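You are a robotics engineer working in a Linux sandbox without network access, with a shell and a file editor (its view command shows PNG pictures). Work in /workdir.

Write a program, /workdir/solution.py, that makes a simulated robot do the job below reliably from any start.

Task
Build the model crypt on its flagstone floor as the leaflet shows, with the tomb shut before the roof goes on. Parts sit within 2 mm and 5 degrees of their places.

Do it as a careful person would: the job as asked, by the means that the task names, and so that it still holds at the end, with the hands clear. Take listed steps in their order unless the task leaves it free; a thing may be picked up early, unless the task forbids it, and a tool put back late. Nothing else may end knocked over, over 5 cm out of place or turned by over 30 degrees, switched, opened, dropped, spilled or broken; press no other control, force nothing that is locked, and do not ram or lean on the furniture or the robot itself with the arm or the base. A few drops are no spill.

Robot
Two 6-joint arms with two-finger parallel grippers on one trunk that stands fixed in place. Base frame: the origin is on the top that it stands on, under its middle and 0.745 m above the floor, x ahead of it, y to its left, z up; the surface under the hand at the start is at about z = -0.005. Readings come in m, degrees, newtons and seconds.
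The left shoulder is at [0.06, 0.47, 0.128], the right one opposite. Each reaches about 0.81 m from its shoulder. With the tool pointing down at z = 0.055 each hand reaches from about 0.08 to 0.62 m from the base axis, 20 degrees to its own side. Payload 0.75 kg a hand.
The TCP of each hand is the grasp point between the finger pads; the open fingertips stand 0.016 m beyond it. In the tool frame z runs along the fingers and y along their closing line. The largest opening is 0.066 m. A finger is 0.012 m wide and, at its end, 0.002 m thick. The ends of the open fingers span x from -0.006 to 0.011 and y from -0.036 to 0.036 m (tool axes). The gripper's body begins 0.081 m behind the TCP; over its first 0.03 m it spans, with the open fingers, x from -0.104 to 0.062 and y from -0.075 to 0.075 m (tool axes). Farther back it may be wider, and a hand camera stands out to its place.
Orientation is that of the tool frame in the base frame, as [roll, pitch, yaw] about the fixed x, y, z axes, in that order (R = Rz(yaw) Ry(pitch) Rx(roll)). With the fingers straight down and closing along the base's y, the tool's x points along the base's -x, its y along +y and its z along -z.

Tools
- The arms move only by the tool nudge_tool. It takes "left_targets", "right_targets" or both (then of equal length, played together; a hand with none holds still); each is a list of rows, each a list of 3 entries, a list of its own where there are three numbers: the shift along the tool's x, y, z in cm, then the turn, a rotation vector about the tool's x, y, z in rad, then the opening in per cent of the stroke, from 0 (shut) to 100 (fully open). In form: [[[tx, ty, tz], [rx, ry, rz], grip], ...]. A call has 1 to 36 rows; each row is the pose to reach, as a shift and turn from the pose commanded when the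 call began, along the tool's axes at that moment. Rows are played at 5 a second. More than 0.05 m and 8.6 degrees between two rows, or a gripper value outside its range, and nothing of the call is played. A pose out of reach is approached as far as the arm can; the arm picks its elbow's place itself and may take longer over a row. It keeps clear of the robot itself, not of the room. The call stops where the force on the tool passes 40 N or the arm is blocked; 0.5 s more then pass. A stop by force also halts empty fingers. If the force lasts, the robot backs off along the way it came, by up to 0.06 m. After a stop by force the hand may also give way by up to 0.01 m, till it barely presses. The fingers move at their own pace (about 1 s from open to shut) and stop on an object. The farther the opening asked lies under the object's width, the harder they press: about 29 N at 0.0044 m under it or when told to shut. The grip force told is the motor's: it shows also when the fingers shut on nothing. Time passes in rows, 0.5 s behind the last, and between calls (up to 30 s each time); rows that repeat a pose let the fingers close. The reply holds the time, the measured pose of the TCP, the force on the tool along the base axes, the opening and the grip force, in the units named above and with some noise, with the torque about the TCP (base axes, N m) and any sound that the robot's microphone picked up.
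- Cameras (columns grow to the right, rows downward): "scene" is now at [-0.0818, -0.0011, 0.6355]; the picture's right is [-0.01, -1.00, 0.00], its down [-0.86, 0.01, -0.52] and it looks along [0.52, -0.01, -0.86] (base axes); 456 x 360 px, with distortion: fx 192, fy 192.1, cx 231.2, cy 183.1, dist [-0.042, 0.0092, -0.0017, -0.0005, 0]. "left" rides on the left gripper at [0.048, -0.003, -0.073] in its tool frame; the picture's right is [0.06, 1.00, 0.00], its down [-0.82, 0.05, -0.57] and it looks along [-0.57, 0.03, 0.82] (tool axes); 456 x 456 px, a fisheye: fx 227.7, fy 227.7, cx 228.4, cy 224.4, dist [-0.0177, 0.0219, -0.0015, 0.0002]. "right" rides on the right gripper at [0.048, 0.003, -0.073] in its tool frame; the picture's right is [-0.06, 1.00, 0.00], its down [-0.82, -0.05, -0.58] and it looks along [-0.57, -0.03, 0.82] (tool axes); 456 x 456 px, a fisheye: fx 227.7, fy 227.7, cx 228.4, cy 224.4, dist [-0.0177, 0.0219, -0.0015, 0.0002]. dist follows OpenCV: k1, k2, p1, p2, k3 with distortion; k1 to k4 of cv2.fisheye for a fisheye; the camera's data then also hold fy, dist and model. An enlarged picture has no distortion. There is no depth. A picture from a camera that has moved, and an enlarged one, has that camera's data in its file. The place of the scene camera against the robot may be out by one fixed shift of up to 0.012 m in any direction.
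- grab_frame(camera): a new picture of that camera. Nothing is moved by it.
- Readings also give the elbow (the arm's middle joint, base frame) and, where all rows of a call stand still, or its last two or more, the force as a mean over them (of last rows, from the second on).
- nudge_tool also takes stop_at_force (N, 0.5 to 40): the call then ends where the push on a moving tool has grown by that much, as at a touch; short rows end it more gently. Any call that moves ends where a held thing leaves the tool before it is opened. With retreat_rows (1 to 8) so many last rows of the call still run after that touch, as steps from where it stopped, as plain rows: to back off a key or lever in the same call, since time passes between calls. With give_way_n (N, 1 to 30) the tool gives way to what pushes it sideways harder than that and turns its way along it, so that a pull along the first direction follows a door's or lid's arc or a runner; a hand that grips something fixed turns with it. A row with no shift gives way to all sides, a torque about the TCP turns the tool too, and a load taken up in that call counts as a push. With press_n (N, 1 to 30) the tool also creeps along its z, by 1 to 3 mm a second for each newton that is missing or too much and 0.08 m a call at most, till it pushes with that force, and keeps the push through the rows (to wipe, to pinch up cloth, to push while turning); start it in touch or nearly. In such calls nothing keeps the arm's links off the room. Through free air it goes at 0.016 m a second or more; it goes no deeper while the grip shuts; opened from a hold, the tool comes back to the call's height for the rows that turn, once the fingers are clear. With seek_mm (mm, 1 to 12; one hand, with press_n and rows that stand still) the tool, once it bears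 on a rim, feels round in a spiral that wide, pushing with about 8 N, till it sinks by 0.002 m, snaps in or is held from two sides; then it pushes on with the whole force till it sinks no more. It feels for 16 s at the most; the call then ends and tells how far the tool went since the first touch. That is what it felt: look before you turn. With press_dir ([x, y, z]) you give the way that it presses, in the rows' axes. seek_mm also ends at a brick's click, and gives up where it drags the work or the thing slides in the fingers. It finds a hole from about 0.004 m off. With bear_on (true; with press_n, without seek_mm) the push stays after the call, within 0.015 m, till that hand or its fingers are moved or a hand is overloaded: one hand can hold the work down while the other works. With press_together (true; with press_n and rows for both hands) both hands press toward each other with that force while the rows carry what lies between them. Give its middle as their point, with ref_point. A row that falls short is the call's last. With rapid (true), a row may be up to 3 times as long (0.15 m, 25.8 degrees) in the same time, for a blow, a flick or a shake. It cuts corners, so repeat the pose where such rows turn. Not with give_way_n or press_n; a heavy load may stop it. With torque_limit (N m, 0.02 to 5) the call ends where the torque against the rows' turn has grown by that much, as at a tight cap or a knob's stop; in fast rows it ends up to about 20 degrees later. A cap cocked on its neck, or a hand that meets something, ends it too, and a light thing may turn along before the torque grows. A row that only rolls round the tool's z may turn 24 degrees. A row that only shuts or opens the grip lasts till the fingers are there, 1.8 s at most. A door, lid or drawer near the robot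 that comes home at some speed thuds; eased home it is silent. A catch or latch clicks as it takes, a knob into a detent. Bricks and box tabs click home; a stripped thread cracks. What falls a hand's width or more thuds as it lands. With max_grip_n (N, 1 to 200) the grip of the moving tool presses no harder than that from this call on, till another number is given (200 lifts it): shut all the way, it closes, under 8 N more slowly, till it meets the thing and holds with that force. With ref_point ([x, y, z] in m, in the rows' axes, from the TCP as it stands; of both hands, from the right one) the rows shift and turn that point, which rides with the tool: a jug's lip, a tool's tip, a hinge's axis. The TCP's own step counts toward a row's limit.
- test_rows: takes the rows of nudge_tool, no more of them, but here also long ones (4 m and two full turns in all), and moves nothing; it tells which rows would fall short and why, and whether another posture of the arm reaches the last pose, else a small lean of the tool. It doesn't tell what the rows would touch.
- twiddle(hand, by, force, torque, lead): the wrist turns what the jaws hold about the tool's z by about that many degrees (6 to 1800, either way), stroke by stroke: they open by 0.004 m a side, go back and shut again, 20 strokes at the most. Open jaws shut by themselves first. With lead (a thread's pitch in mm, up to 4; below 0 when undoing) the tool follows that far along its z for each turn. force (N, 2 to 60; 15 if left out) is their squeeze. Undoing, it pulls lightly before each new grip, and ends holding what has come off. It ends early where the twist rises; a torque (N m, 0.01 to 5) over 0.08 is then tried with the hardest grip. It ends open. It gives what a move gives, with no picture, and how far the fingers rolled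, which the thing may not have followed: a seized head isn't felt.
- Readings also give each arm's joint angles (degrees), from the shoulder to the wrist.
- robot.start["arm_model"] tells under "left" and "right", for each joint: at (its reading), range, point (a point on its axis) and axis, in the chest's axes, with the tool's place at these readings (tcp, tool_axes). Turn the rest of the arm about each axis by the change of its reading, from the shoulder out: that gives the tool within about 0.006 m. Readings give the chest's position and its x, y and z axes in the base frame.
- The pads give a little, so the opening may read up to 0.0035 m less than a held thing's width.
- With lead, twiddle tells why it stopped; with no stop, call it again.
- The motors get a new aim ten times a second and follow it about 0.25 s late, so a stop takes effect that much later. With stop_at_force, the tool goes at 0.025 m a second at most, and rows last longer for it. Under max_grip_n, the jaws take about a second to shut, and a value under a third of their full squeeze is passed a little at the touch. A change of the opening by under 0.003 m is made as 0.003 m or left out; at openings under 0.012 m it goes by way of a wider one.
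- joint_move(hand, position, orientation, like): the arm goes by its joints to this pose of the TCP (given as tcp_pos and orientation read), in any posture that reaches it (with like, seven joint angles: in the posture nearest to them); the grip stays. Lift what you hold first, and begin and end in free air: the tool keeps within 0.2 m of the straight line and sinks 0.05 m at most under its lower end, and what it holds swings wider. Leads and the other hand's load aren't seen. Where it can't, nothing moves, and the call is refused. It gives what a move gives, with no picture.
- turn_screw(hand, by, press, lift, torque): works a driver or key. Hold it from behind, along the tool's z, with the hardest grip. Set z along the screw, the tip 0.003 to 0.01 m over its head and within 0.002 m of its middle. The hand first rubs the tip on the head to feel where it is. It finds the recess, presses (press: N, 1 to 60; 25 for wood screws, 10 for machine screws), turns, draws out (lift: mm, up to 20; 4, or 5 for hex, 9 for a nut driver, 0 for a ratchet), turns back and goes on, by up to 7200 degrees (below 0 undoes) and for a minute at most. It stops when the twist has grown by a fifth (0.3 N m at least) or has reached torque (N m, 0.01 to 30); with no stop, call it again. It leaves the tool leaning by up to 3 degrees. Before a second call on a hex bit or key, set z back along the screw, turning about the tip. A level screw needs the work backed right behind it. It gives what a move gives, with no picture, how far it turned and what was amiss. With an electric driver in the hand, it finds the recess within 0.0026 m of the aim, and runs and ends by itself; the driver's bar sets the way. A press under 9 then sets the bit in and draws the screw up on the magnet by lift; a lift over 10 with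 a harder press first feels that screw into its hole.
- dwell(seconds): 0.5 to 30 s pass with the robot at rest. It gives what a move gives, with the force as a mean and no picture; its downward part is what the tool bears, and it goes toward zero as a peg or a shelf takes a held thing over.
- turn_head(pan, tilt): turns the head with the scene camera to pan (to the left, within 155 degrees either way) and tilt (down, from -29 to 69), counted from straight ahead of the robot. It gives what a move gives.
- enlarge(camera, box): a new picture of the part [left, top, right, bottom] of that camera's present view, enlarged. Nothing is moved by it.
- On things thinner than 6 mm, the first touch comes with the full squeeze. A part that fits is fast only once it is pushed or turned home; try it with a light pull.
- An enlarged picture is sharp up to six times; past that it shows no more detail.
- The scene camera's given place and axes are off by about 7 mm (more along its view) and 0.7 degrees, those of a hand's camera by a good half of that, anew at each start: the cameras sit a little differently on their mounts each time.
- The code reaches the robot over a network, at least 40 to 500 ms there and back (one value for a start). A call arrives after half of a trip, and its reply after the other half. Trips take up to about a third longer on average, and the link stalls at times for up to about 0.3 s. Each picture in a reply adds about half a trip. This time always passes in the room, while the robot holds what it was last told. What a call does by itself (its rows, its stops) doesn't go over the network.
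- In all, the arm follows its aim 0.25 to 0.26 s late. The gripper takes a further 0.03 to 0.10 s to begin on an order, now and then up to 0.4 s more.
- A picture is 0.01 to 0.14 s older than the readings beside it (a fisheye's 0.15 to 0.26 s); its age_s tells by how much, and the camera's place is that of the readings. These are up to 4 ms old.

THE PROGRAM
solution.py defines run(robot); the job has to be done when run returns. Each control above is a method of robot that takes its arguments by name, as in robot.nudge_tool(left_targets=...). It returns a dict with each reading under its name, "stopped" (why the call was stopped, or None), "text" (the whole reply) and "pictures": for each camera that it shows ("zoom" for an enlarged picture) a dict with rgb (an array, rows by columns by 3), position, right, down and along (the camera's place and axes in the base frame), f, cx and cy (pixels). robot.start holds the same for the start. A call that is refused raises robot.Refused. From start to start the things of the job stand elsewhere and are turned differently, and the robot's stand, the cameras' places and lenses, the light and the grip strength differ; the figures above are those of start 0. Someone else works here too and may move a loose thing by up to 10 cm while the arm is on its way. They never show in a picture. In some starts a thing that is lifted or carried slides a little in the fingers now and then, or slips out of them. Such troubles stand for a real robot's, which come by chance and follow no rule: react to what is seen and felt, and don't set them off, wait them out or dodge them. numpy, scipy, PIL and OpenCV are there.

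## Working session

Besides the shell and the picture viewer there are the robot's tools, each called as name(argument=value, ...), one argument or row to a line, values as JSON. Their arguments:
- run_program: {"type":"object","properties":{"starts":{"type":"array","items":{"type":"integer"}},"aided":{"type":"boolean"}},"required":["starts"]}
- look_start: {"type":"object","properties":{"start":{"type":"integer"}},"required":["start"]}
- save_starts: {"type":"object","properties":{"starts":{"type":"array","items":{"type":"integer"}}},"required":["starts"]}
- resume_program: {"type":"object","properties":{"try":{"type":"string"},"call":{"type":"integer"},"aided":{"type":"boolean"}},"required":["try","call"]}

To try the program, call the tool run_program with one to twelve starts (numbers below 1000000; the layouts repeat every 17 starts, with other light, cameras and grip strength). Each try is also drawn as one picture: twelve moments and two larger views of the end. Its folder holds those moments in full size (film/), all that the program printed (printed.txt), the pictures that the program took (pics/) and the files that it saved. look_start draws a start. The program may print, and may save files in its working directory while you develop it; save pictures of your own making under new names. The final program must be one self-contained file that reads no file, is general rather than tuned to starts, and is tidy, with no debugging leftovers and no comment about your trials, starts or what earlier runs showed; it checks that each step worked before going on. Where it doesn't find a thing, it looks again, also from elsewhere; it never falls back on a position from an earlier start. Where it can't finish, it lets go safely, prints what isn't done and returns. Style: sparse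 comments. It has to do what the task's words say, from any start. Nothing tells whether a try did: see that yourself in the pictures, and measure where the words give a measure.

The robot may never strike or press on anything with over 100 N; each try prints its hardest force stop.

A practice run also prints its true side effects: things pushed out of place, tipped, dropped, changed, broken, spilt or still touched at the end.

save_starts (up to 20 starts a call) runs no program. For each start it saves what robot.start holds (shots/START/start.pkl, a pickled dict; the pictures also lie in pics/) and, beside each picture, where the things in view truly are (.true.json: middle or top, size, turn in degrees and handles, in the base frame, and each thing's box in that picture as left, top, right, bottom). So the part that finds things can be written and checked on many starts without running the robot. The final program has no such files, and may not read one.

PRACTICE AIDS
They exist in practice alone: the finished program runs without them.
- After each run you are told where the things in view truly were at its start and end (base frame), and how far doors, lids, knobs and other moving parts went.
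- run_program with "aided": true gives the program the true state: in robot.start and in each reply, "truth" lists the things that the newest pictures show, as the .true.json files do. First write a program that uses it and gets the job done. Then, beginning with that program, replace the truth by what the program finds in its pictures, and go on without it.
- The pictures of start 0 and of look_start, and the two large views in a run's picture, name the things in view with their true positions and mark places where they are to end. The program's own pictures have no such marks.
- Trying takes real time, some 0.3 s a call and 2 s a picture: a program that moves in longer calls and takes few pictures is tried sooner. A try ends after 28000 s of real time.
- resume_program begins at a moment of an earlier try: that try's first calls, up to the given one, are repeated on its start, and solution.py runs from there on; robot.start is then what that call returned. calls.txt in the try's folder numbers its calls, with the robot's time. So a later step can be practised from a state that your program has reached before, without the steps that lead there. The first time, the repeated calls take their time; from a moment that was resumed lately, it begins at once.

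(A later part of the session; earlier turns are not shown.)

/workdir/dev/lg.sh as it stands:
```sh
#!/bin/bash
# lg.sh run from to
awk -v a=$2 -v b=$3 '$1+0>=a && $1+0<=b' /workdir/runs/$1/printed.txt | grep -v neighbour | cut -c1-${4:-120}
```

```bash
cd /workdir; cat src/g_arm.py src/h_plan.py
```

```text
# ---------------------------------------------------------------- arms

STROKE = 0.066
OUT_OF_REACH = "out of reach"


def pixels(lens, T, pts):
    """Where the points show in the whole picture of the camera that stands at T."""
    p = apply(inv(T), pts)
    radius = np.maximum(norm(p[:, :2]), 1e-9)
    angle = np.arctan2(radius, p[:, 2])
    r = angle if lens["model"] == "fisheye" else np.tan(np.minimum(angle, 1.1))
    r = r * (1 + lens["dist"][0] * r ** 2 + lens["dist"][1] * r ** 4)
    return p[:, :2] * (lens["f"] * r / radius)[:, None] + (lens["cx"], lens["cy"])


def enlarge(robot, camera, lens, middle, share):
    size = np.array(lens["rgb"].shape[1::-1])
    low = np.clip(middle - size * share / 2, 0, size * (1 - share))
    box = [int(round(n)) for n in np.r_[low, low + size * share]]
    return robot.enlarge(camera=camera, box=box)["pictures"]["zoom"]


class Head:
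    """The scene camera; fix corrects its given pose."""

    def __init__(self, robot, pan=0):
        robot.turn_head(pan=pan, tilt=58)
        robot.dwell(seconds=0.5)
        self.robot, self.fix = robot, np.eye(4)
        self.lens = robot.grab_frame(camera="scene")["pictures"]["scene"]
        self.given = View(self.lens).T

    @property
    def camera(self):
        return self.fix @ self.given

    def look(self, pts):
        """A picture of the points, from as many enlargements as that takes."""
        uv = pixels(self.lens, self.camera, pts)
        stride = np.array(self.lens["rgb"].shape[1::-1]) / 6.6
        corner = uv.min(0) - -np.ptp(uv, axis=0) % stride / 2
        middles = corner + (np.unique((uv - corner) // stride, axis=0) + 0.5) * stride
        view = View(stitch([enlarge(self.robot, "scene", self.lens, middle, 1 / 5.8) for middle in middles]))
        view.T = self.fix @ view.T
        return view


class Arm:
    """One arm. fix holds its calibration: base pose, joint offsets, camera mount, and sag under load.

    hold is the pose of the held thing in the tool's frame. bias is added to the aim of fine moves.
    """

    PRIOR = np.r_[[10 * MM] * 3, np.array([0.15, 0.15, 0.6, 1.2, 1.2, 1.2, 2.5, 2, 2.2]) * DEG,
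                  [3.5 * MM] * 3, [0.3 * DEG] * 3, np.array([0.6, 0.6, 0.3, 0.3]) * DEG]

    def __init__(self, robot, side):
        self.robot, self.side = robot, side
        self.lens = robot.start["pictures"][side]
        self.learnt, self.bias = np.zeros((2, 6)), np.zeros(6)
        self.aim, self.opening, self.halt = None, STROKE, ""
        self.held, self.hold = None, None
        self.unlearn()
        self.read(robot.start)
        self.mount = inv(fk(side, self.q)) @ View(self.lens).T

    def read(self, reply):
        R = Rotation.from_euler("xyz", reply[self.side + "_orientation"], degrees=True).as_matrix()
        sign = -1 if self.side == "left" else 1
        q = np.delete(reply[self.side + "_joint angles"], 2) * DEG * (sign, 1, 1, sign, 1, sign)
        weight = np.array([1e4] * 3 + [600] * 3)
        J = jacobian(self.side, q) * weight[:, None]
        miss = delta(fk(self.side, q), pose(reply[self.side + "_tcp_pos"], R)) * weight
        self.q = q + np.linalg.solve(J.T @ J + np.eye(6) * 600 ** 2, J.T @ miss)
        self.width, self.reply = reply[self.side + "_gripper_width"], reply

    @property
    def shut(self):
        return self.width < 4 * MM

    # calibration

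    def unlearn(self):
        self.fix, self.doubt, self.sightings, self.tips = np.zeros(len(self.PRIOR)), np.diag(self.PRIOR), [], np.eye(4)

    @property
    def calibrated(self):
        return len(self.sightings) >= 5

    def levers(self, q):
        """Measures of the weight that the shoulder, elbow, forearm and wrist bear."""
        elbow, wrist, T = chain(self.side, q)
        out = rz(q[0])[:, 0]
        near, far = (elbow - SHOULDER[self.side]) @ out, (wrist + 0.07 * T[:3, 2] - SHOULDER[self.side]) @ out
        return np.r_[far + 0.8 * near, far - near, np.cross(T[:3, 2], EZ) @ jacobian(self.side, q)[3:, 3:5]]

    def offsets(self, q):
        return self.fix[6:12] + np.r_[0, self.fix[18:] * self.levers(q), 0]

    @property
    def base(self):
        return moved(np.eye(4), self.fix[:6])

    @property
    def eye(self):
        return moved(self.mount, self.fix[12:18])

    @property
    def camera(self):
        return self.flange(self.q) @ self.eye

    @property
    def T(self):
        return self.tool(self.q)

    def flange(self, q):
        return self.base @ fk(self.side, q + self.offsets(q))

    def tool(self, q):
        return self.flange(q) @ self.tips

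    def joints(self, T):
        """The readings at which the fingers truly stand at T; for many poses, without the share of the load."""
        q = ik(self.side, inv(self.base) @ T @ inv(self.tips))
        return q - (self.fix[6:12] if q.ndim > 1 else self.offsets(q - self.fix[6:12]))

    def influence(self, q, point):
        """How each calibration value moves a point that rides with the camera."""
        T = self.flange(q)
        J = carried(jacobian(self.side, q + self.offsets(q)), point - T[:3, 3])
        mount = carried(np.kron(np.eye(2), T[:3, :3]), point - apply(T, self.eye[:3, 3]))
        return np.c_[carried(np.eye(6), point), J, mount, J[:, 1:5] * self.levers(q)]

    def uncertainty(self, point):
        return np.c_[1.5 * self.influence(self.q, point) @ self.doubt, spread(0.5, 0.2)]

    def learn(self, view, seen, known, L):
        """Calibrates on a thing that stands at known and was seen at seen, with the spread L."""
        self.sightings.append((view.q, inv(view.T) @ seen, known, inv(compact(np.c_[L, spread(0.25, 0.08)]))))
        for step in range(4):
            H, b = np.diag(self.PRIOR ** -2), -self.fix / self.PRIOR ** 2
            for q, relative, known, W in self.sightings:
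                guess = self.flange(q) @ self.eye @ relative
                J, miss = W @ self.influence(q, guess[:3, 3]), W @ delta(guess, known)
                trust = 1 / (1 + miss @ miss / 25) if step else 1
                H, b = H + trust * J.T @ J, b + trust * J.T @ miss
            self.fix = self.fix + np.linalg.solve(H, b)
        self.doubt = root(inv(H))

    def look(self, pts):
        uv = pixels(self.lens, self.camera, pts)
        share = np.clip(np.ptp(uv, axis=0).max() / len(self.lens["rgb"]), 1 / 6, 0.62)
        view = View(enlarge(self.robot, self.side, self.lens, (uv.min(0) + uv.max(0)) / 2, share))
        miss = delta(fk(self.side, self.q), view.T @ inv(self.mount))
        self.q = view.q = self.q + np.linalg.lstsq(jacobian(self.side, self.q), miss, rcond=0.01)[0]
        view.T = self.camera
        return view

    def find_tips(self):
        view = self.look(apply(self.T, [(0.01, -0.045, 0.02), (-0.01, 0.045, -0.01)]))
        fit = Fit(finger_shape(self.width), self.T, spread(2.5, 0.2), [(view, ())])
        note('tips', fit.score, (inv(self.T) @ fit.T)[:3, 3] / MM, self.fix[:18] / np.r_[U, [DEG] * 6, U])  #dev
        if fit.score > 0.5:
            self.tips = self.tips @ pose((inv(self.T) @ fit.T)[:3, 3])

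    # motion

    def band(self, q):
        """How far each joint stands from its aim while it turns up (first row) or down (second row)."""
        shoulder, elbow = self.levers(q)[:2]
        return self.learnt + DEG * np.array([[-0.25, 0.1 + 0.6 * shoulder, 0.45 * elbow, -0.2, -0.04, -0.3],
                                             [0.25, 0.3 + 2.5 * shoulder, 0.2 + 2.7 * elbow, 0.2, 0.22, 0.3]])

    def send(self, aims, opening):
        for i in range(0, len(aims), 36):
            start, self.aim = self.commanded(), None
            steps = [inv(fk(self.side, start)) @ fk(self.side, a) for a in aims[i:i + 36]]
            before = (self.q, start)  #dev
            self.nudge([(S[:3, 3], rotvec(S[:3, :3])) for S in steps], opening)
            moves(self, before, aims[i:i + 36])  #dev
            if self.halt:
                raise Trouble("the arm stopped: " + self.halt)
            self.aim = aims[i + len(steps) - 1]

    def nudge(self, steps, opening):
        grip = float(np.clip(100 * opening / STROKE, 0, 100))
        rows = [[(shift * 100).tolist(), turn.tolist(), grip] for shift, turn in steps]
        self.read(self.robot.nudge_tool(**{self.side + "_targets": rows}))
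        self.opening = opening
        self.halt = self.reply["stopped"] or (OUT_OF_REACH if OUT_OF_REACH in self.reply["text"] else "")

    def back_off(self):
        """Rises a little after a halt, when the commanded pose is known only roughly."""
        up = fk(self.side, self.q)[2, :3]
        self.nudge([(up * k * 0.01, 0 * up) for k in (1, 2, 3, 4)], self.opening)

    def commanded(self):
        """The joints' aim, from which rows count. If it isn't known, one is set at which the arm stays put."""
        if self.aim is None:
            aim = self.q - self.band(self.q).mean(0)
            T = fk(self.side, aim)
            angles = Rotation.from_matrix(T[:3, :3]).as_euler("xyz", degrees=True)
            self.read(self.robot.joint_move(hand=self.side, position=T[:3, 3].tolist(), orientation=angles.tolist(),
                                            like=list(self.reply[self.side + "_joint angles"])))
            self.aim = aim
        return self.aim

    def follow(self, path, pace=0.03, opening=None, wait=0, rest=1):
        """Moves through the joint readings in path, by about pace per row, allowing for friction and sag."""
        start = self.q
        knots = np.array([start] + list(path))
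        steps = [jacobian(self.side, (a + b) / 2) @ (b - a) for a, b in zip(knots, knots[1:])]
        cost = np.r_[0, np.cumsum([max(norm(d[:3]) / pace, norm(d[3:]) / (6.5 * DEG), 1e-6) for d in steps])]
        cost += np.r_[0, np.cumsum(np.abs(np.diff(knots, axis=0)).max(1))] / (60 * DEG)
        at = np.linspace(0, cost[-1], math.ceil(cost[-1]) + 1)
        if len(at) > 3:
            at = np.r_[0, at[1] * 0.35, at[1:-1], at[-1] - at[1] * 0.3, at[-1]]
        qs = np.array([np.interp(at, cost, column) for column in knots.T]).T
        way, aims = np.zeros(6), []
        for a, b in zip(qs, qs[1:]):
            way = np.clip(way + (b - a) / (0.05 * DEG), -1, 1)
            low, high = self.band(b)
            aims.append(b - (low + high) / 2 + way * (high - low) / 2)
        aims = [self.commanded()] * wait + aims + aims[-1:] * rest
        self.send(self.in_short_steps(aims), self.opening if opening is None else opening)
        return way * (np.abs(qs[-1] - qs[max(len(qs) - 4, 0)]) > 0.25 * DEG)

    def in_short_steps(self, aims):
        done, todo = [self.commanded()], aims[::-1]
        while todo:
            d = delta(fk(self.side, done[-1]), fk(self.side, todo[-1]))
            if norm(d[:3]) > 0.046 or norm(d[3:]) > 8 * DEG:
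                todo.append((done[-1] + todo[-1]) / 2)
            else:
                done.append(todo.pop())
        return done[1:]

    def travel(self, path, **how):
        """A move through free air, from which the friction of the joints is learnt."""
        way = self.follow(path, **how)
        miss = np.clip(self.q - self.aim - self.band(self.q), -0.4 * DEG, 0.4 * DEG)
        self.learnt += 0.12 * miss * [way > 0.9, way < -0.9]

    def line(self, A, B):
        steps = np.linspace(0, 1, 2 + int(norm(A[:3, 3] - B[:3, 3]) / 0.01))[1:]
        path = np.array([self.joints(blend(A, B, t)) for t in steps])
        low = self.joints(min(A, B, key=lambda T: T[2, 3]))
        return list(np.clip(low + wrap(path - low), *LIMITS))

    def rise(self, height, pace=0.01):
        self.travel(self.line(self.T, shifted(self.T, height * EZ)), pace=pace)

    def grip(self, opening, rows=4):
        self.send([self.commanded()] * rows, opening)


# ---------------------------------------------------------------- planning

# How far the fingers open beyond a part, how many mm their tips and the rest of the hand keep clear, and the cost.
Tier = collections.namedtuple("Tier", "gap tips hand cost")
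TIERS = [Tier(8 * MM, 4, 12, 0.0), Tier(5 * MM, 2, 7, 0.7), Tier(2.5 * MM, 0, 2, 3.0)]
MARGINS = (0, 2, 4, 7, 12, 20)
TIP = np.array([5.5, 0, 16]) * MM


def hand_points():
    """Points on the gripper: place, the side that they move to as it opens, whether they face outward."""
    rows = []
    for z, side, outer in itertools.product((16, 13, 10, 6, 1, -5, -12, -20, -29, -39, -49, -60, -71), SIDES, (0, 1)):
        low, high, y = (np.interp(z, (-49, -20, 16), values) for values in
                        ((-23, -12.5, 0.5), (23, 17.5, 10.5), (31, 18, 2) if outer else (6.5, 3.6, 0)))
        rows += [(x, side * y, z, side, outer) for x in np.linspace(low, high, 3)]
    for box in HAND_BOXES:
        grid = np.array(list(itertools.product(*[np.linspace(a, b, 2 + (b - a) // 19) for a, b in box])))
        rows += [(*p, 0, 0) for p in grid[np.any((grid == grid[0]) | (grid == grid[-1]), 1)]]
    return np.array(rows) * (MM, MM, MM, 1, 1)


HAND_POINTS = hand_points()


def hand_at(poses, widths, gap):
    """The gripper's points at each pose, with the fingers' backs a gap farther out than the width asks."""
    apart = HAND_POINTS[:, 3] * (np.reshape(widths, (-1, 1)) / 2 + gap * HAND_POINTS[:, 4])
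    return (HAND_POINTS[:, :3] + apart[..., None] * EY) @ poses[:, :3, :3].transpose(0, 2, 1) + poses[:, None, :3, 3]


def grasps_of(kind):
    """The tool's poses in the thing's frame, their widths and their costs."""
    found = []
    for (rank, (axis, point, width)), angle in itertools.product(enumerate(kind.holds), range(0, 360, 10)):
        R = np.c_[np.roll(axis, 1), axis, np.cross(np.roll(axis, 1), axis)] @ ry(angle * DEG)
        for depth, cost in ((3, 0), (-1, 0.7), (-5, 2)):
            G = pose(np.multiply(point, MM), R) @ pose(EZ * depth * MM - TIP)
            hand = HAND_POINTS[:, :3] + EY * HAND_POINTS[:, 3:4] * (width / 2 + 1.5) * MM
            pinched = apply(G, [TIP - 3.5 * MM * EZ])[0]
            on_part = np.all((kind.shape.low < pinched) & (pinched < kind.shape.high))
            if on_part and kind.shape.distance(apply(G, hand)).min() > 0:
                found.append((G, width * MM, cost + 0.4 * min(rank, 2)))
    return [np.array(column) for column in zip(*found)]


GRASPS = {kind: grasps_of(kind) for kind in PARTS}


class Terrain:
    """The height of everything on the bench in mm, widened by each of the margins."""

    LOW, SIZE = np.array([-0.25, -0.8, TABLE]), np.array([1050, 1600])

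    def __init__(self, bench, without=()):
        solids = [apply(t.T, corners) for t in bench.things if t not in without for corners in t.shape.corners]
        solids += [corners + EZ * TABLE for corners in TRUNK.corners]
        solids.append(apply(bench.mat, oblong(*2 * bench.mat_half, 0)))
        top = np.zeros(self.SIZE, np.uint8)
        for pts in sorted(solids, key=lambda p: p[:, 2].max()):
            cells = np.round((pts - self.LOW) / MM).astype(np.int32)
            cv2.fillConvexPoly(top, cv2.convexHull(cells[:, [1, 0]]), int(np.clip(cells[:, 2].max(), 0, 255)))
        discs = [cv2.getStructuringElement(cv2.MORPH_ELLIPSE, (2 * m + 1, 2 * m + 1)) for m in MARGINS]
        self.maps, self.failures = np.array([cv2.dilate(top, disc) for disc in discs]), bench.failures

    def height(self, pts, margin):
        cells = np.clip(((pts[..., :2] - self.LOW[:2]) / MM + 0.5).astype(int), 0, self.SIZE - 1)
        top = self.maps[np.searchsorted(MARGINS, margin), cells[..., 0], cells[..., 1]]
        return TABLE + top * MM + 0.05 * (top == 255)

    def slack(self, poses, widths, tips=0, hand=0, gap=0):
        """How far the hand could sink from each pose before it comes nearer to something than these margins."""
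        bulky = HAND_POINTS[:, 2] < -10 * MM
        pts = hand_at(poses, widths, gap)
        room = pts[..., 2] - self.height(pts, np.where(bulky, hand, tips))
        return (room - MM * np.where(bulky, hand, tips / 2)).min(1)

    def tiers(self, poses, widths):
        """For each pose the first tier at which the hand is clear, or one past the last."""
        found, widths = np.zeros(len(poses), int), np.broadcast_to(widths, len(poses))
        for k, tier in enumerate(TIERS):
            which = np.flatnonzero(found == k)
            found[which] += self.slack(poses[which], widths[which], tier.tips, tier.hand, tier.gap) < 0
        return found

    def spots(self, radius):
        """Level, empty places between the arms, the roomiest first."""
        top = self.maps[0, ::4, ::4]
        step = cv2.morphologyEx(top, cv2.MORPH_GRADIENT, np.ones((3, 3)))
        level, room = (4 * MM * cv2.distanceTransform(mask.astype(np.uint8), cv2.DIST_L2, 5)
                       for mask in (step == 0, top < (MAT - TABLE) / MM + 2))
        xy = np.indices(top.shape).transpose(1, 2, 0) * 4 * MM + self.LOW[:2]
        worth = np.minimum(room, 0.09) + 0.04 - 0.1 * np.abs(xy[..., 1])
        worth *= (level > radius + 0.006) & (room > radius + 0.012) & np.all(np.abs(xy - (0.28, 0)) < (0.21, 0.33), -1)
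        found = []
        while worth.max() > 0 and len(found) < 7:
            cell = np.unravel_index(worth.argmax(), worth.shape)
            found.append(np.r_[xy[cell], TABLE + top[cell] * MM])
            worth *= norm(xy - xy[cell]) > 0.08
        return found


def base_room(arm, poses, widths):
    """How far the hand stays from the box round its arm's base, which the robot doesn't let it enter."""
    room = np.ones(len(poses))
    near = norm(poses[:, :2, 3] - SHOULDER[arm.side][:2]) < 0.24
    if near.any():
        aims = np.array([fk(arm.side, q - arm.band(q).mean(0)) for q in arm.joints(poses[near])])
        pts = hand_at(aims, np.broadcast_to(widths, near.shape)[near], TIERS[0].gap) - SHOULDER[arm.side] * EY
        room[near] = norm(np.maximum(np.abs(pts) - (0.162, 0.093, 0.082), 0)).min(1)
    return room


def strain(arm, poses, widths):
    """The cost of an arm's posture at tool poses from which it must be able to rise."""
    low, high = arm.joints(poses), arm.joints(shifted(poses, 0.07 * EZ))
    room = np.minimum(np.minimum(low, high) - LIMITS[0], LIMITS[1] - np.maximum(low, high)) / DEG
    wrist = poses[:, :3, 3] - HAND * poses[:, :3, 2] - SHOULDER[arm.side]
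    fine = (room.min(1) > 0) & (room[:, 2] > 6) & (np.abs(low - high).max(1) < 0.9) & (wrist[:, 2] > 0)
    cost = np.sum(np.maximum(1 - room / (5, 5, 27, 15, 8, 15), 0) ** 2 * (1, 1, 4, 1, 1, 1), 1)
    cost += 2 * np.maximum(1 - norm(wrist[:, :2]) / 0.2, 0) + 0.06 * (low[:, 5] ** 2 + low[:, 3] ** 2)
    clear = base_room(arm, poses[fine], np.broadcast_to(widths, len(poses))[fine])
    cost[fine] += np.interp(clear / MM, (0.5, 3, 9), (5, 2, 0), left=np.inf)
    return np.where(fine, cost, np.inf)


class Placement:
    """A thing at the pose T, and the cost of each grasp of it there by each arm."""

    def __init__(self, kind, T, arms, terrain, extra=0.0):
        G, widths, _ = GRASPS[kind]
        self.poses, self.extra = T @ kind.turns, extra
        tools = self.poses[:, None] @ G
        steep = (tools[..., 2, 2] < -0.3) & (np.abs(tools[..., 2, 1]) < (0.2 if kind.fold == ROUND else 0.6))
        tools, widths = tools[steep], np.broadcast_to(widths, steep.shape)[steep]
        slant = 2.5 * (1 + tools[:, 2, 2]) ** 2 + 2 * np.abs(tools[:, 2, 1])
        cost = np.array([strain(arm, tools, widths) + slant for arm in arms])
        for failed, weight in terrain.failures:
            cost += weight * np.maximum(1 - norm(norm((tools - failed) * (1, 1, 1, 15))), 0)
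        near = np.isfinite(cost).any(0)
        cost[:, near] += np.take([tier.cost for tier in TIERS] + [np.inf], terrain.tiers(tools[near], widths[near]))
        table = np.full((len(arms),) + steep.shape, np.inf)
        table[:, steep] = cost
        self.cost, self.turn = table.min(1), table.argmin(1)


class Leg:
    """The best way to carry a thing between two placements in one grasp G; frees is a part that it makes room for."""

    def __init__(self, thing, arms, start, end):
        G, widths, costs = GRASPS[thing.kind]
        total = start.cost + costs + end.cost + end.extra
        a, k = np.unravel_index(total.argmin(), total.shape)
        self.thing, self.arm, self.G, self.width, self.cost = thing, arms[a], G[k], widths[k], total[a, k]
        self.start, self.end = start.poses[start.turn[a, k]], end.poses[end.turn[a, k]]
        self.goal = self.frees = None


def stopovers(kind, arms, terrain):
    """Placements in the free places of the bench."""
    found = []
    for spot, (rank, rest) in itertools.product(terrain.spots(kind.shape.radius), enumerate(kind.rests)):
        for R in kind.spun(rest, 30):
            T = pose(R=R)
            foot = np.r_[apply(T, kind.shape.middle)[:2], apply(T, kind.shape.vertices)[:, 2].min()]
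            found.append(Placement(kind, shifted(T, spot - foot), arms, terrain, 2.5 + 1.5 * min(rank, 1)))
    return found


def first_leg(thing, arms, terrain, start, end):
    """The first leg of the cheapest way from start to end, by way of the table where that is better."""
    ends = [end]
    if Leg(thing, arms, start, end).cost > 3:
        ends += stopovers(thing.kind, arms, terrain)
        costs, extras = np.array([p.cost for p in ends]), np.array([p.extra for p in ends])
        onward = np.where(extras, np.inf, 0)
        for _ in range(3):
            best = (costs + onward[:, None, None]).min(0) + GRASPS[thing.kind][2]
            onward = np.minimum(onward, extras + (costs + best).min((1, 2)))
        for placement, value in zip(ends, onward):
            placement.extra = value
    legs = [Leg(thing, arms, start, placement) for placement in ends]
    leg = min(legs, key=lambda x: x.cost)
    return leg, leg is legs[0]


def leg_aside(bench, arms, thing):
    terrain = Terrain(bench, [thing])
    start = Placement(thing.kind, thing.T, arms, terrain)
    return min((Leg(thing, arms, start, end) for end in stopovers(thing.kind, arms, terrain)), key=lambda x: x.cost)


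def hindrances(bench, arms, stuck):
    """The parts that might be taken away to let the fingers reach a part, the most promising first."""
    def freed_by(others):
        return np.isfinite(Placement(stuck.kind, stuck.T, arms, Terrain(bench, [stuck, *others])).cost).any()

    def gap(thing):
        return thing.shape.distance(apply(inv(thing.T) @ stuck.T, stuck.shape.marks(4 * MM)[:, PLACE])).min()

    if not freed_by([]):
        movable = [t for t in bench.things if t.kind.holds and t is not stuck and t.tries < 3 and not bench.locked(t)]
        near = sorted((t for t in movable if gap(t) < 0.03), key=lambda t: gap(t) + bool(t.goal))[:7]
        for count in (1, 2, 3):
            yield from itertools.chain(*filter(freed_by, itertools.combinations(near, count)))
        yield from near


def legs_toward(bench, arms, goals, loose):
    """Matches loose parts to the goals, and gives the first move for each, the most urgent first."""
    parts = [t for t in loose if t.name in [goal.name for goal in goals]]
    table, options = np.full((len(parts), len(goals)), 100.0), {}
    for i, thing in enumerate(parts):
        terrain = Terrain(bench, [thing])
        start = Placement(thing.kind, thing.T, arms, terrain)
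        for j, goal in enumerate(goals):
            if goal.name == thing.name:
                end = Placement(thing.kind, bench.floor.T @ goal.T, arms, terrain)
                far = norm(thing.T[:3, 3] - end.poses[0, :3, 3])
                table[i, j] = min(Leg(thing, arms, start, end).cost, 4.5) + far - 20 * (far < 0.03)
                options[i, j] = (terrain, start, end)

    def urgency(pair):
        return 10 * np.minimum(options[pair][2].cost, 5).mean() - table[pair]

    for i, j in sorted(filter(options.get, zip(*linear_sum_assignment(table))), key=urgency, reverse=True):
        leg, direct = first_leg(parts[i], arms, *options[i, j])
        leg.goal = goals[j] if direct else None
        yield leg


def legs_freeing(bench, arms, parts):
    for stuck in parts:
        for thing in hindrances(bench, arms, stuck):
            leg = leg_aside(bench, arms, thing)
            leg.frees = stuck
            yield leg


def useful_legs(bench, arms, goals):
    """Moves that clear the floor, bring a part to one of the goals, free such a part, or uncover a lost one."""
    names, later = [goal.name for goal in goals], GOALS[GOALS.index(goals[-1]):]
    loose = [t for t in bench.things if t.kind.holds and not t.goal]
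    strays, parts = list(filter(bench.on_floor, loose)), [t for t in loose if t.name in names]
    yield from legs_toward(bench, arms, goals, strays)
    yield from (leg_aside(bench, arms, thing) for thing in strays)
    yield from legs_freeing(bench, arms, strays)
    yield from legs_toward(bench, arms, goals, parts)
    yield from legs_freeing(bench, arms, parts)
    bench.mistakes += parts
    for lost, thing in itertools.product(bench.lost, loose + [t for t in bench.things if t.goal in later]):
        near = norm((thing.middle - lost.middle)[:2]) < (0.05 if thing.goal else 0.075)
        if near and lost.name in names and not parts and not bench.locked(thing):
            yield leg_aside(bench, arms, thing)


def next_leg(bench, arms, goals):
    for leg in useful_legs(bench, arms, goals):
        if np.isfinite(leg.cost):
            return leg
    raise Trouble("no way is found to the " + " or the ".join(sorted({goal.name for goal in goals})))


def route(arm, T, terrain):
    """Joint readings that lead up, across and down to the tool pose T, drawing the arm in where it has to."""
    load = apply(arm.hold, thinned(arm.held.shape.marks(6 * MM)[:, PLACE], 400)) if arm.held else TIP[None]
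    start, tried = arm.T, []
    lowest = min(start[2, 3], T[2, 3]) + 0.025 if arm.held else 0.115
    for level, tuck in sorted(itertools.product(lowest + np.arange(0, 0.22, 0.015), (0, 10, 20, 35)),
                              key=lambda way: way[0] + way[1] / 150):
        a, b = (shifted(X, EZ * max(level - X[2, 3], 0)) for X in (start, T))
        up, down = arm.line(start, a), arm.line(T, b)[::-1] + arm.line(T, T)
        t = np.linspace(0, 1, 4 + int(np.abs((up[-1] - down[0]) * (3, 3, 2, 1, 1, 0.6)).max() / (5 * DEG)))[:, None]
        across = up[-1] + t * (down[0] - up[-1]) + (1 - (2 * t - 1) ** 4) * (0, -1, 1, 0, 0, 0) * tuck * DEG
        across = np.clip(across, *LIMITS)
        poses = np.array([arm.tool(q) for q in across])
        pts = load @ poses[:, :3, :3].transpose(0, 2, 1) + poses[:, None, :3, 3]
        risk = 0
        for margin, weight in ((20, 1), (7, 10)):
            room = np.minimum(terrain.slack(poses, arm.width if arm.held else STROKE, margin, margin),
                              (pts[..., 2] - terrain.height(pts, margin)).min(1) - margin * MM)
            risk += weight * np.clip(-room, 0, 0.02).sum()
        tried.append((risk + 0.001 * len(tried), up + list(across[1:-1]) + down))
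        if not risk:
            return tried[-1][1]
    note('route is tight', 1e3 * min(x[0] for x in tried), int(np.argmin([x[0] for x in tried])))  #dev
    return min(tried, key=lambda x: x[0])[1]
```

```bash
cd /workdir/dev; ./lg.sh 039_start127 1050 2100 170 | cut -c1-200 | head -220
```

```text
1050   crypt 0.57 0.55 700 [-0.5 0.2 0.0 0.0 -0.8 -0.1]
1050   seated door wall 0.65 0.65 1.00 [0.3 0.0 0.2] 0.25
1056   crypt 0.48 0.58 700 [0.6 0.6 -0.2 0.2 -0.2 0.2]
1056   seated plain wall 0.39 0.39 0.77 [0.5 0.1 0.7] 0.27
1056   seated barred wall 0.57 0.57 0.46 [0.2 0.2 0.3] -0.15
1056   seated window wall 0.41 0.41 0.76 [0.6 0.2 0.6] 0.21
1056   seated plain wall 0.29 0.29 0.74 [0.1 0.1 0.4] -0.09
1056   seated well 0.55 0.55 0.91 [0.1 0.0 0.1] 0.02
1056   seated lid 0.60 0.60 0.91 [0.7 0.0 0.3] -0.03
1056   seated tomb 0.57 0.57 0.17 [0.2 0.1 179.9] 0.15
1056   seated pillar 0.47 0.47 0.66 [0.3 0.1 1.9] -0.16
1056   seated pillar 0.37 0.37 0.46 [0.2 0.0 0.6] -0.03
1056   seated pillar 0.43 0.54 0.21 [2.0 0.5 4.5] 0.16
1056   seated pillar 0.51 0.51 0.68 [0.2 0.1 0.6] -0.06
1056   seated pillar 0.51 0.51 0.69 [0.3 0.1 1.6] 0.07
1056   seated pillar 0.43 0.43 0.97 [0.2 0.0 0.8] 0.01
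1056   seated window wall 0.34 0.34 0.75 [0.3 0.2 0.8] -0.12
1056   seated door wall 0.46 0.46 0.69 [0.4 0.2 0.7] -0.12
1056 INSPECT ['pillar'] k149
1060   crypt 0.49 0.57 700 [0.1 0.2 0.3 0.1 -0.0 -0.1]
1060   seated pillar 0.38 0.38 0.52 [0.2 0.0 0.4] 0.07
1060 INSPECT [] k150
1060 LEG right roof to [-40.0 0.0 56.0] 0.98 [40.1 40.1]
1064 identify roof 0.65 0.65 1.00 [2.6 0.7 -0.8 -0.1 -0.6 -0.3] k151
1067   down 0 0.64 [-0.3 -0.5 0.7 -0.0 0.1 0.1] [0.1 -0.8 -0.0 -0.1 0.1 -0.0]
1069   grip 21.40 [-0.8 0.3 -0.3 -0.1 -0.1 -0.1]
1072 MISHAP roof [424.9 4.5 132.1]
1081 recheck floor 0.52 [-0.2 -0.4 -0.3 -0.0 0.2 0.1]
1081 survey k152 {} []
1099   crypt 0.42 0.52 700 [-0.2 0.1 -0.5 -0.0 0.0 -0.1]
1099   seated plain wall 0.31 0.31 0.78 [1.1 0.2 0.6] -0.07
1099   seated barred wall 0.47 0.47 0.65 [0.4 0.1 1.2] 0.10
1099   seated window wall 0.29 0.29 0.74 [0.6 0.2 0.8] -0.17
1099   seated plain wall 0.31 0.31 0.77 [0.6 0.1 0.7] 0.01
1099   seated well 0.67 0.67 0.89 [0.1 0.1 0.0] -0.09
1099   seated lid 0.51 0.51 1.00 [0.4 0.2 0.4] -0.29
1099   seated tomb 0.37 0.44 0.10 [0.3 0.1 1.5] 0.26
1099   seated pillar 0.36 0.36 0.48 [0.7 0.1 0.6] -0.16
1099   seated pillar 0.48 0.48 0.66 [0.1 0.0 1.2] -0.04
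1099   seated pillar 0.43 0.43 0.96 [0.3 0.0 0.4] 0.04
1099   seated pillar 0.49 0.49 0.62 [0.3 0.0 0.2] -0.06
1099   seated pillar 0.42 0.42 0.70 [0.5 0.0 0.5] 0.06
1099   seated pillar 0.41 0.41 0.30 [0.3 0.1 0.7] -0.16
1099   seated window wall 0.40 0.40 0.77 [0.4 0.1 0.7] 0.01
1099   seated door wall 0.50 0.50 0.40 [0.3 0.2 0.4] -0.17
1099 INSPECT [] k153
1104 recheck floor 0.52 [0.3 -0.1 0.2 0.0 0.0 0.1]
1104 gone roof 0.53 1.00
1104 survey k154 {} []
1123 glance [524.6 -699.5 22.6] k155
1128 glance [524.6 -699.5 22.6] k156
1134 glance [524.6 -699.5 22.6] k157
1134 confirm roof 0.02 [538.9 -669.0 18.0]
1152 glance [423.1 4.8 34.0] k158
1163 glance [423.1 4.8 34.0] k159
1168 glance [423.1 4.8 34.0] k160
1174 glance [423.1 4.8 34.0] k161
1174 confirm roof 0.15 [433.4 -28.4 32.9]
1206 glance [524.6 -699.5 34.0] k162
1212 glance [524.6 -699.5 34.0] k163
1217 glance [524.6 -699.5 34.0] k164
1217 confirm roof 0.04 [535.5 -685.9 2.4]
1234 glance [524.6 -699.5 34.0] k165
1242 glance [476.7 -600.0 35.3] k166
1248 glance [476.7 -600.0 35.3] k167
1253 glance [476.7 -600.0 35.3] k168
1253 confirm roof 0.12 [470.6 -543.5 43.8]
1269 glance [480.0 0.0 4.0] k169
1279 glance [451.3 -29.3 53.6] k170
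1284 glance [451.3 -29.3 53.6] k171
1289 glance [451.3 -29.3 53.6] k172
1289 confirm roof 0.64 [450.9 -30.4 55.0]
1289 LEG right roof to [-40.0 0.0 56.0] 2.45 [19.0 70.0]
1318 identify roof 0.12 0.47 0.88 [10.1 2.5 11.5 -7.7 39.0 -7.4] k173
1324 recheck floor 0.52 [0.1 -0.0 -0.2 0.0 0.0 -0.0]
1324 gone roof 0.54 1.00
1324 survey k174 {'roof': 1} []
1343 glance [423.1 4.8 34.0] k175
1354 glance [453.2 -27.8 53.6] k176
1359 glance [453.2 -27.8 53.6] k177
1364 glance [453.2 -27.8 53.6] k178
1364 confirm roof 0.64 [450.9 -30.4 55.0]
1364 LEG right roof to [-40.0 0.0 56.0] 3.14 [19.0 70.0]
1391 identify roof 0.12 0.44 1.00 [-7.1 -0.4 4.1 2.2 16.8 0.8] k179
1398 recheck floor 0.52 [0.1 0.0 -0.2 0.0 0.0 -0.0]
1398 gone roof 0.53 1.00
1398 survey k180 {'roof': 1} []
1418 cal right 0.46 [-1.3 8.2 -7.3 -2.2 -3.1 -0.4]
1430 cal right 0.47 [10.1 -5.8 0.6 -0.2 -0.7 -0.3]
1438 cal right 0.48 [-1.7 2.0 0.5 -0.3 0.2 -0.1]
1449 cal right 0.45 [0.2 0.1 0.6 -0.1 -0.3 -0.1]
1454 cal right 0.48 [0.2 0.9 1.7 0.2 0.1 -0.1]
1454 tips 0.57 [-1.7 0.4 1.8] [16.7 -13.7 -0.0 0.1 0.1 0.3 -0.5 0.2 0.0 4.1 -0.5 -1.0 4.6 -4.2 -6.9 0.1 0.2 0.0]
1465 cal left 0.44 [-5.2 2.7 5.5 0.5 -1.8 0.6]
1477 cal left 0.44 [1.9 -0.6 0.6 -0.1 0.0 -0.0]
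1485 cal left 0.41 [-1.6 -3.0 1.2 -0.7 0.1 -0.4]
1495 cal left 0.41 [-3.0 -2.0 0.7 -0.6 0.2 -0.5]
1501 cal left 0.45 [-2.0 -0.7 1.4 -0.4 0.2 -0.6]
1505 cal left 0.40 [0.7 -0.1 0.3 0.1 -0.2 0.0]
1510 cal left 0.42 [-0.1 0.4 -0.4 0.1 0.1 -0.0]
1514 cal left 0.43 [1.0 -0.1 1.4 -0.0 -0.4 -0.1]
1514 tips 0.82 [-2.2 0.3 -0.1] [8.9 -2.0 -4.8 0.0 0.0 0.0 1.2 0.2 -0.3 -2.5 0.9 2.2 -1.7 1.1 -0.1 0.1 -0.1 0.0]
1518 glance [423.1 4.8 34.0] k181
1530 glance [434.4 -31.4 33.4] k182
1535 glance [434.4 -31.4 33.4] k183
1541 glance [434.4 -31.4 33.4] k184
1541 confirm roof 0.54 [449.5 -30.7 52.7]
1541 LEG right roof to [-40.0 0.0 56.0] 3.67 [18.7 70.0]
1573 identify roof 0.14 0.46 0.82 [12.6 -12.8 14.6 -6.1 37.1 -6.1] k185
1579 recheck floor 0.53 [0.2 0.0 -0.3 0.0 0.0 0.0]
1579 gone roof 0.54 1.00
1579 survey k186 {'roof': 1} []
1600 glance [423.1 4.8 34.0] k187
1611 glance [435.1 -32.7 33.7] k188
1617 glance [435.1 -32.7 33.7] k189
1622 glance [435.1 -32.7 33.7] k190
1622 confirm roof 0.53 [449.6 -30.7 52.9]
1622 LEG right roof to [-40.0 0.0 56.0] 4.38 [18.7 70.0]
1654 identify roof 0.14 0.50 1.00 [-2.0 0.4 1.2 10.5 14.3 6.1] k191
1661 recheck floor 0.52 [0.1 0.0 -0.1 0.0 0.1 0.0]
1661 gone roof 0.54 1.00
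1661 survey k192 {'roof': 1} []
1681 glance [423.1 4.8 34.0] k193
1697 glance [433.9 -30.4 36.5] k194
1702 glance [433.9 -30.4 36.5] k195
1708 glance [433.9 -30.4 36.5] k196
1708 confirm roof 0.59 [451.6 -30.4 55.0]
1708 LEG right roof to [-40.0 0.0 56.0] 4.38 [19.1 70.0]
1742 identify roof 0.35 0.67 0.89 [-0.2 -1.1 0.2 0.1 0.5 0.1] k197
1747   down 0 0.63 [0.3 0.0 0.2 0.0 -0.0 -0.1] [0.1 -0.4 1.2 -0.0 0.1 -0.3]
1749   grip 21.40 [-0.1 -0.5 1.0 0.1 0.1 -0.3]
1753   crypt 0.40 0.45 700 [1.0 -0.8 0.8 -0.5 0.1 0.3]
1753   side left 0.83 0.45 [2.1 3.5 -3.2 0.8 -0.0 -0.2]
1753   hold 0.43 [43.2 43.1 43.7] 0.78 [-0.0 0.0 -0.4 -0.2 0.2 -1.0] k198 k199
1753   seated pillar 0.00 0.00 0.00 [0.0 0.0 0.0] 0.00
1753   seated pillar 0.00 0.00 0.00 [0.0 0.0 0.0] 0.00
1753   seated pillar 0.00 0.00 0.00 [0.0 0.0 0.0] 0.00
1753   seated pillar 0.00 0.00 0.00 [0.0 0.0 0.0] 0.00
1761   hover 5 [0.0 -0.0 1.3] [0.8 0.6 4.1 0.1 -0.5 0.1]
1762   crypt 0.37 0.42 700 [-0.4 -0.2 -0.4 -0.4 -0.2 -0.1]
1762   side left 0.88 0.48 [2.4 3.5 -3.0 1.3 0.1 0.0]
1762   hold 0.43 [43.1 43.2 43.1] 0.79 [0.2 -0.1 -0.0 0.4 -0.0 1.1] k200 k201
1762   seat 6.17 4.09 [-0.3 -1.9 4.3 1.8 0.6 0.0]
1766   crypt 0.41 0.43 700 [0.0 0.1 0.1 -0.1 -0.1 -0.0]
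1766   side left 0.83 0.45 [2.6 4.0 -2.6 1.4 0.2 0.0]
1766   hold 0.43 [43.4 43.5 43.5] 0.78 [0.1 -0.0 -0.2 0.0 -0.1 0.0] k202 k203
1766   seated pillar 0.00 0.00 0.00 [0.0 0.0 0.0] 0.00
1766   seated pillar 0.00 0.00 0.00 [0.0 0.0 0.0] 0.00
1766   seated pillar 0.48 0.48 0.02 [0.4 0.1 0.6] 0.08
1766   seated pillar 0.00 0.00 0.00 [0.0 0.0 0.0] 0.00
1768   hover 1 [0.3 -0.0 0.1] [0.7 0.7 4.1 0.1 -0.5 0.0]
1769   crypt 0.39 0.43 700 [0.5 -0.2 -0.3 -0.1 -0.3 0.1]
1769   side left 0.81 0.45 [1.8 3.5 -2.9 1.4 0.4 -0.0]
1769   hold 0.41 [41.3 40.8 41.4] 0.77 [0.2 -0.0 -0.2 0.2 -0.2 0.1] k204 k205
1769   seat 3.76 3.01 [-0.2 -1.4 3.2 0.1 0.6 0.3]
1774   lower -3.24 [-0.3 0.1 2.9 0.4 -0.3 0.1]
1774   crypt 0.38 0.44 700 [-0.3 0.1 -0.1 0.1 0.0 0.0]
1774   side left 0.81 0.46 [2.1 3.7 -2.7 1.3 0.4 -0.1]
1774   hold 0.43 [43.2 43.5 42.8] 0.77 [-0.1 -0.0 -0.0 0.0 -0.2 0.1] k206 k207
1774   seat 3.40 3.09 [-0.4 -0.0 3.1 0.3 -0.1 -0.0]
1778   crypt 0.41 0.46 700 [-0.2 -0.0 0.0 -0.1 0.0 0.0]
1778   side left 0.82 0.46 [2.4 3.9 -2.5 1.4 0.4 -0.1]
1778   hold 0.41 [40.9 41.3 41.3] 0.77 [0.1 0.0 -0.1 -0.0 -0.0 0.1] k208 k209
1778   seated pillar 0.00 0.00 0.00 [0.0 0.0 0.0] 0.00
1778   seated pillar 0.00 0.00 0.00 [0.0 0.0 0.0] 0.00
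1778   seated pillar 0.35 0.35 0.03 [0.2 0.1 0.1] 0.08
1778   seated pillar 0.00 0.00 0.00 [0.0 0.0 0.0] 0.00
1783   hover 1 [0.0 0.0 1.4] [0.7 0.7 3.4 0.1 -0.5 0.0]
1784   crypt 0.39 0.44 700 [0.5 -0.2 0.1 -0.0 0.2 -0.1]
1784   side left 0.82 0.46 [1.6 3.8 -2.9 1.4 0.2 -0.0]
1784   hold 0.44 [43.6 43.6 43.6] 0.77 [-0.2 -0.1 0.3 -0.0 0.1 0.1] k210 k211
1784   seat 3.51 2.68 [-0.7 -1.3 2.5 0.6 -0.3 -0.0]
1786   lower -3.49 [-0.3 0.8 2.4 0.6 -0.4 0.3]
1786   crypt 0.38 0.43 700 [-0.3 0.5 -0.0 0.1 -0.1 -0.0]
1786   side left 0.81 0.47 [2.2 3.2 -2.9 1.3 0.3 0.0]
1786   hold 0.43 [42.9 42.9 42.7] 0.77 [-0.0 -0.0 -0.1 0.0 -0.1 -0.0] k212 k213
1786   seat 3.30 2.65 [-0.3 0.4 2.6 0.5 -0.2 0.2]
1789   crypt 0.41 0.44 700 [0.1 -0.1 0.2 0.1 0.1 0.1]
1789   side left 0.82 0.44 [2.0 3.6 -3.1 1.3 0.3 -0.1]
1789   hold 0.41 [41.0 41.5 41.5] 0.77 [0.0 0.0 -0.1 -0.0 -0.1 -0.0] k214 k215
1789   seated pillar 0.00 0.00 0.00 [0.0 0.0 0.0] 0.00
1789   seated pillar 0.00 0.00 0.00 [0.0 0.0 0.0] 0.00
1789   seated pillar 0.33 0.33 0.02 [0.3 0.1 0.3] 0.06
1789   seated pillar 0.00 0.00 0.00 [0.0 0.0 0.0] 0.00
1797   hover 3 [0.0 -0.1 2.6] [1.1 0.3 2.7 0.1 -0.4 0.0]
1798   crypt 0.38 0.43 700 [0.2 -0.1 -0.3 -0.1 -0.0 -0.1]
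1798   side left 0.81 0.45 [1.7 3.3 -3.1 1.3 0.3 -0.1]
1798   hold 0.42 [42.5 42.3 42.4] 0.76 [0.1 -0.1 -0.2 0.1 -0.2 0.1] k216 k217
1798   seat 3.29 2.80 [0.4 0.0 2.9 0.2 0.4 -0.0]
1800   lower -3.71 [1.0 0.6 2.3 0.6 -0.3 0.0]
1800   crypt 0.35 0.38 700 [-0.2 0.0 0.2 0.2 -0.1 0.0]
1800   side left 0.81 0.46 [1.9 3.0 -3.5 1.1 0.4 -0.1]
1800   hold 0.43 [43.1 43.5 43.6] 0.77 [-0.2 0.0 -0.1 -0.1 -0.5 0.1] k218 k219
1800   seat 2.76 2.13 [0.9 0.7 2.2 0.3 0.3 -0.1]
1803   lower -5.00 [1.2 -0.1 1.2 0.7 -0.5 -0.0]
1803   crypt 0.37 0.42 700 [0.2 -0.3 -0.3 -0.1 -0.0 0.0]
1803   side left 0.81 0.46 [1.9 3.6 -2.7 1.2 0.5 -0.1]
1803   hold 0.42 [41.7 41.3 41.6] 0.76 [-0.1 -0.2 -0.7 0.3 -1.4 0.5] k220 k221
1803   seat 3.62 1.68 [0.8 -0.2 2.0 1.2 1.0 -0.0]
1808   crypt 0.39 0.44 700 [-0.2 0.6 0.0 0.2 -0.6 0.3]
1808   side left 0.82 0.45 [2.2 3.2 -2.7 1.1 1.1 -0.3]
1808   hold 0.38 [37.9 37.9 38.1] 0.76 [-0.4 0.0 0.7 0.0 0.4 -0.1] k222 k223
1808   seated pillar 0.00 0.00 0.00 [0.0 0.0 0.0] 0.00
1808   seated pillar 0.00 0.00 0.00 [0.0 0.0 0.0] 0.00
1808   seated pillar 0.37 0.49 0.02 [0.4 0.1 0.7] 0.03
1808   seated pillar 0.00 0.00 0.00 [0.0 0.0 0.0] 0.00
1816   hover 3 [-0.4 -0.2 0.3] [0.7 -0.1 1.8 -0.0 -0.4 -0.0]
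1817   crypt 0.40 0.46 700 [0.3 -0.4 0.1 -0.3 0.6 -0.3]
1817   side left 0.82 0.44 [1.7 2.9 -3.3 1.2 0.7 -0.1]
1817   hold 0.39 [39.4 39.3 39.3] 0.76 [0.3 -0.0 -0.4 -0.1 -0.2 0.0] k224 k225
1817   seat 10.98 9.14 [-2.8 -0.5 8.8 1.2 -0.8 -0.1]
1822   crypt 0.39 0.44 700 [-0.5 0.3 -0.1 0.1 0.2 0.0]
1822   side left 0.82 0.45 [2.1 2.7 -3.2 1.2 0.3 -0.2]
1822   hold 0.42 [41.8 41.8 41.9] 0.76 [-0.1 0.0 -0.0 -0.1 -0.1 0.0] k226 k227
1822   seated pillar 0.00 0.00 0.00 [0.0 0.0 0.0] 0.00
1822   seated pillar 0.00 0.00 0.00 [0.0 0.0 0.0] 0.00
1822   seated pillar 0.37 0.37 0.02 [0.3 0.1 0.3] 0.06
1822   seated pillar 0.00 0.00 0.00 [0.0 0.0 0.0] 0.00
1829   hover 3 [0.3 -0.6 -1.3] [0.1 0.3 2.9 0.0 -0.4 0.0]
1830   crypt 0.39 0.44 700 [0.4 -0.5 0.2 -0.1 0.2 -0.1]
```

```bash
cd /workdir; cat src/z_dev.py; cat dev/mishap.py; sed -n 288,306p src/i_build.py; cat dev/cp.py dev/ed.py
```

```text
import pickle, time, os  #dev
np.set_printoptions(linewidth=220, suppress=True, precision=1)  #dev
U = np.r_[[MM] * 3, [DEG] * 3]  #dev
DEV = {'n': 0, 'b': None, 'cp': 0}  #dev
def clock():  #dev
    return max(a.reply['clock'] for a in DEV['b'].arms) if DEV['b'] else 0  #dev
def note(*a):  #dev
    print('%.0f' % clock(), *['%.2f' % x if isinstance(x, (float, np.floating)) else '[' + ' '.join('%.1f' % v for v in x) + ']' if isinstance(x, np.ndarray) else x for x in a], flush=True)  #dev
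def keep(tag, view, b, arm, thing=None, T=None):  #dev
    DEV['n'] += 1  #dev
    pickle.dump(dict(tag=tag, view=dict(view.__dict__, soft=None), things=[(t.name, t.T, t is thing, bool(t.goal)) for t in b.bench.things], T=T, mat=(b.bench.mat, b.bench.mat_half), tool=arm and arm.T, width=arm and arm.width), open('k%03d.pkl' % DEV['n'], 'wb'))  #dev
    return 'k%d' % DEV['n']  #dev
def moves(a, before, aims):  #dev
    import sys; names = [sys._getframe(k).f_code.co_name for k in (2, 3, 4)]  #dev
    pickle.dump(dict(side=a.side, q0=before[0], aim0=before[1], aims=np.array(aims), q=a.q, learnt=a.learnt.copy(), band=a.band(a.q), clock=a.reply['clock'], by=names, force=a.reply[a.side + '_ft_force'], torque=a.reply[a.side + '_torque'], held=a.held and a.held.name), open('moves.pkl', 'ab'))  #dev
def checkpoint(b):  #dev
    assert clock() - b.robot.start["clock"] < 2300  #dev
    arms = [{k: v for k, v in a.__dict__.items() if k not in ('robot', 'reply')} for a in b.arms]  #dev
    things = [(t.kind.name, t.name, t.T, None, GOALS.index(t.goal) if t.goal else None) for t in b.bench.things]  #dev
    pickle.dump((arms, things, dict(b.bench.__dict__, things=[], mistakes=[], lost=[]), b.head.fix), open('cp%07.1f.pkl' % clock(), 'wb'))  #dev
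def resumed(b, robot, path=None):  #dev
    DEV['b'] = b  #dev
    if path or robot.start['clock'] > 1:  #dev
        arms, things, bench, b.head.fix = pickle.load(open(path or '/workdir/dev/resume.pkl', 'rb'))  #dev
        for a, d in zip(b.arms, arms): a.__dict__.update(d)  #dev
        b.bench.__dict__.update(bench)  #dev
        for kind, name, T, L, goal in things:  #dev
            t = Thing({k.name: k for k in PARTS + (FLOOR, LEAFLET, PILLAR_RACK, WALL_RACK)}[kind], T)  #dev
            t.name, t.shape, t.goal = name, WALL_SHAPES.get(name, t.shape), None if goal is None else GOALS[goal]  #dev
            t.certain = True; b.bench.things.append(t)  #dev
    return b  #dev
def mishap(b, leg): pass  #dev
_run = run  #dev
def run(robot):  #dev
    import traceback  #dev
    if robot.start['clock'] > 1: robot.start = dict(robot.dwell(seconds=1), pictures={s: robot.grab_frame(camera=s)['pictures'][s] for s in SHOULDER})  #dev
    try: _run(robot)  #dev
    except Exception: print(traceback.format_exc())  #dev
    print(' ' * 2000)  #dev
MIS={'rng':np.random.default_rng(),'seen':[],'n':0}
ODDS={'wall':.25,'pillar':.1,'tomb':.4,'well':.4,'lid':.5,'roof':.5,'battlement':.3,'brazier':.3}
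def mishap(b,leg):
    rng,arm,t=MIS['rng'],leg.arm,leg.thing
    if not leg.goal or leg.goal in MIS['seen']: return
    MIS['seen'].append(leg.goal)
    if rng.random()>ODDS[t.kind.name]: return
    path=route(arm,shifted(leg.end@inv(arm.hold),EZ*(leg.goal.entry+.012)),Terrain(b.bench,[t]))
    k=int(rng.uniform(.15,.95)*len(path))
    arm.travel(path[:max(k-3,1)],rest=0)
    note('MISHAP',t.name,apply(arm.tool(path[k])@arm.hold,t.shape.middle)/MM)
    arm.travel(path[max(k-3,1):k+1],opening=arm.width+5*MM,rest=3)
    raise Trouble('mishap')
        for tries in range(7):
            aim = moved(T, arm.bias)
            above = shifted(aim, EZ * 2.5 * MM)
            arm.follow(arm.line(arm.T, above) + arm.line(above, aim), pace=0.006)
            miss = apply(arm.T, pts) - apply(T, pts)
            arm.bias -= delta(T, arm.T) * (0.3, 0.3, 0.5, 0.3, 0.3, 0.3)
            if norm(arm.bias[:3]) > 9 * MM:
                raise Trouble("something is in the hand's way")
            if norm(miss * (1, 1, 0.3)).max() < within * (1 + 0.12 * tries):
                break
        note('  hover', tries + 1, miss.mean(0) / MM, arm.bias / U)  #dev

    def lower(self, arm, T, bottom, give=4 * MM):
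        """Sinks toward the height bottom over the tool pose T until the part bears; returns the height reached."""
        height = level = arm.T[2, 3] - T[2, 3]
        while level > bottom and height - level < give:
            level = max(min(level - 2 * MM, height - 8 * MM), bottom)
            arm.follow(arm.line(arm.T, moved(shifted(T, EZ * level), arm.bias)), pace=0.004)
            height = arm.T[2, 3] - T[2, 3]
from mv import *
class FakeRobot:
    class Refused(Exception): pass
    start=load('/workdir/shots/0/start.pkl')
def restore(run,t):
    f=max([p for p in glob.glob(f'/workdir/runs/{run}/cp*.pkl') if float(p[-11:-4])<=t+.6])
    b=Builder.__new__(Builder); b.robot=FakeRobot(); b.bench=Bench(); b.head=Head.__new__(Head); b.arms=[Arm(b.robot,s) for s in SHOULDER]; b.overview=None; b.inspected=True
    return resumed(b,b.robot,f)
import glob
def _p(p): return glob.glob('/workdir/src/'+p+'*.py')[0] if '/' not in p and '.' not in p else p
def sub(p,a,b):
    p=_p(p); s=open(p).read(); assert a in s,(p,a); open(p,'w').write(s.replace(a,b))
def span(p,a,z,b):
    p=_p(p); s=open(p).read(); i=s.index(a); j=s.index(z,i) if z else len(s); open(p,'w').write(s[:i]+b+s[j:])
```

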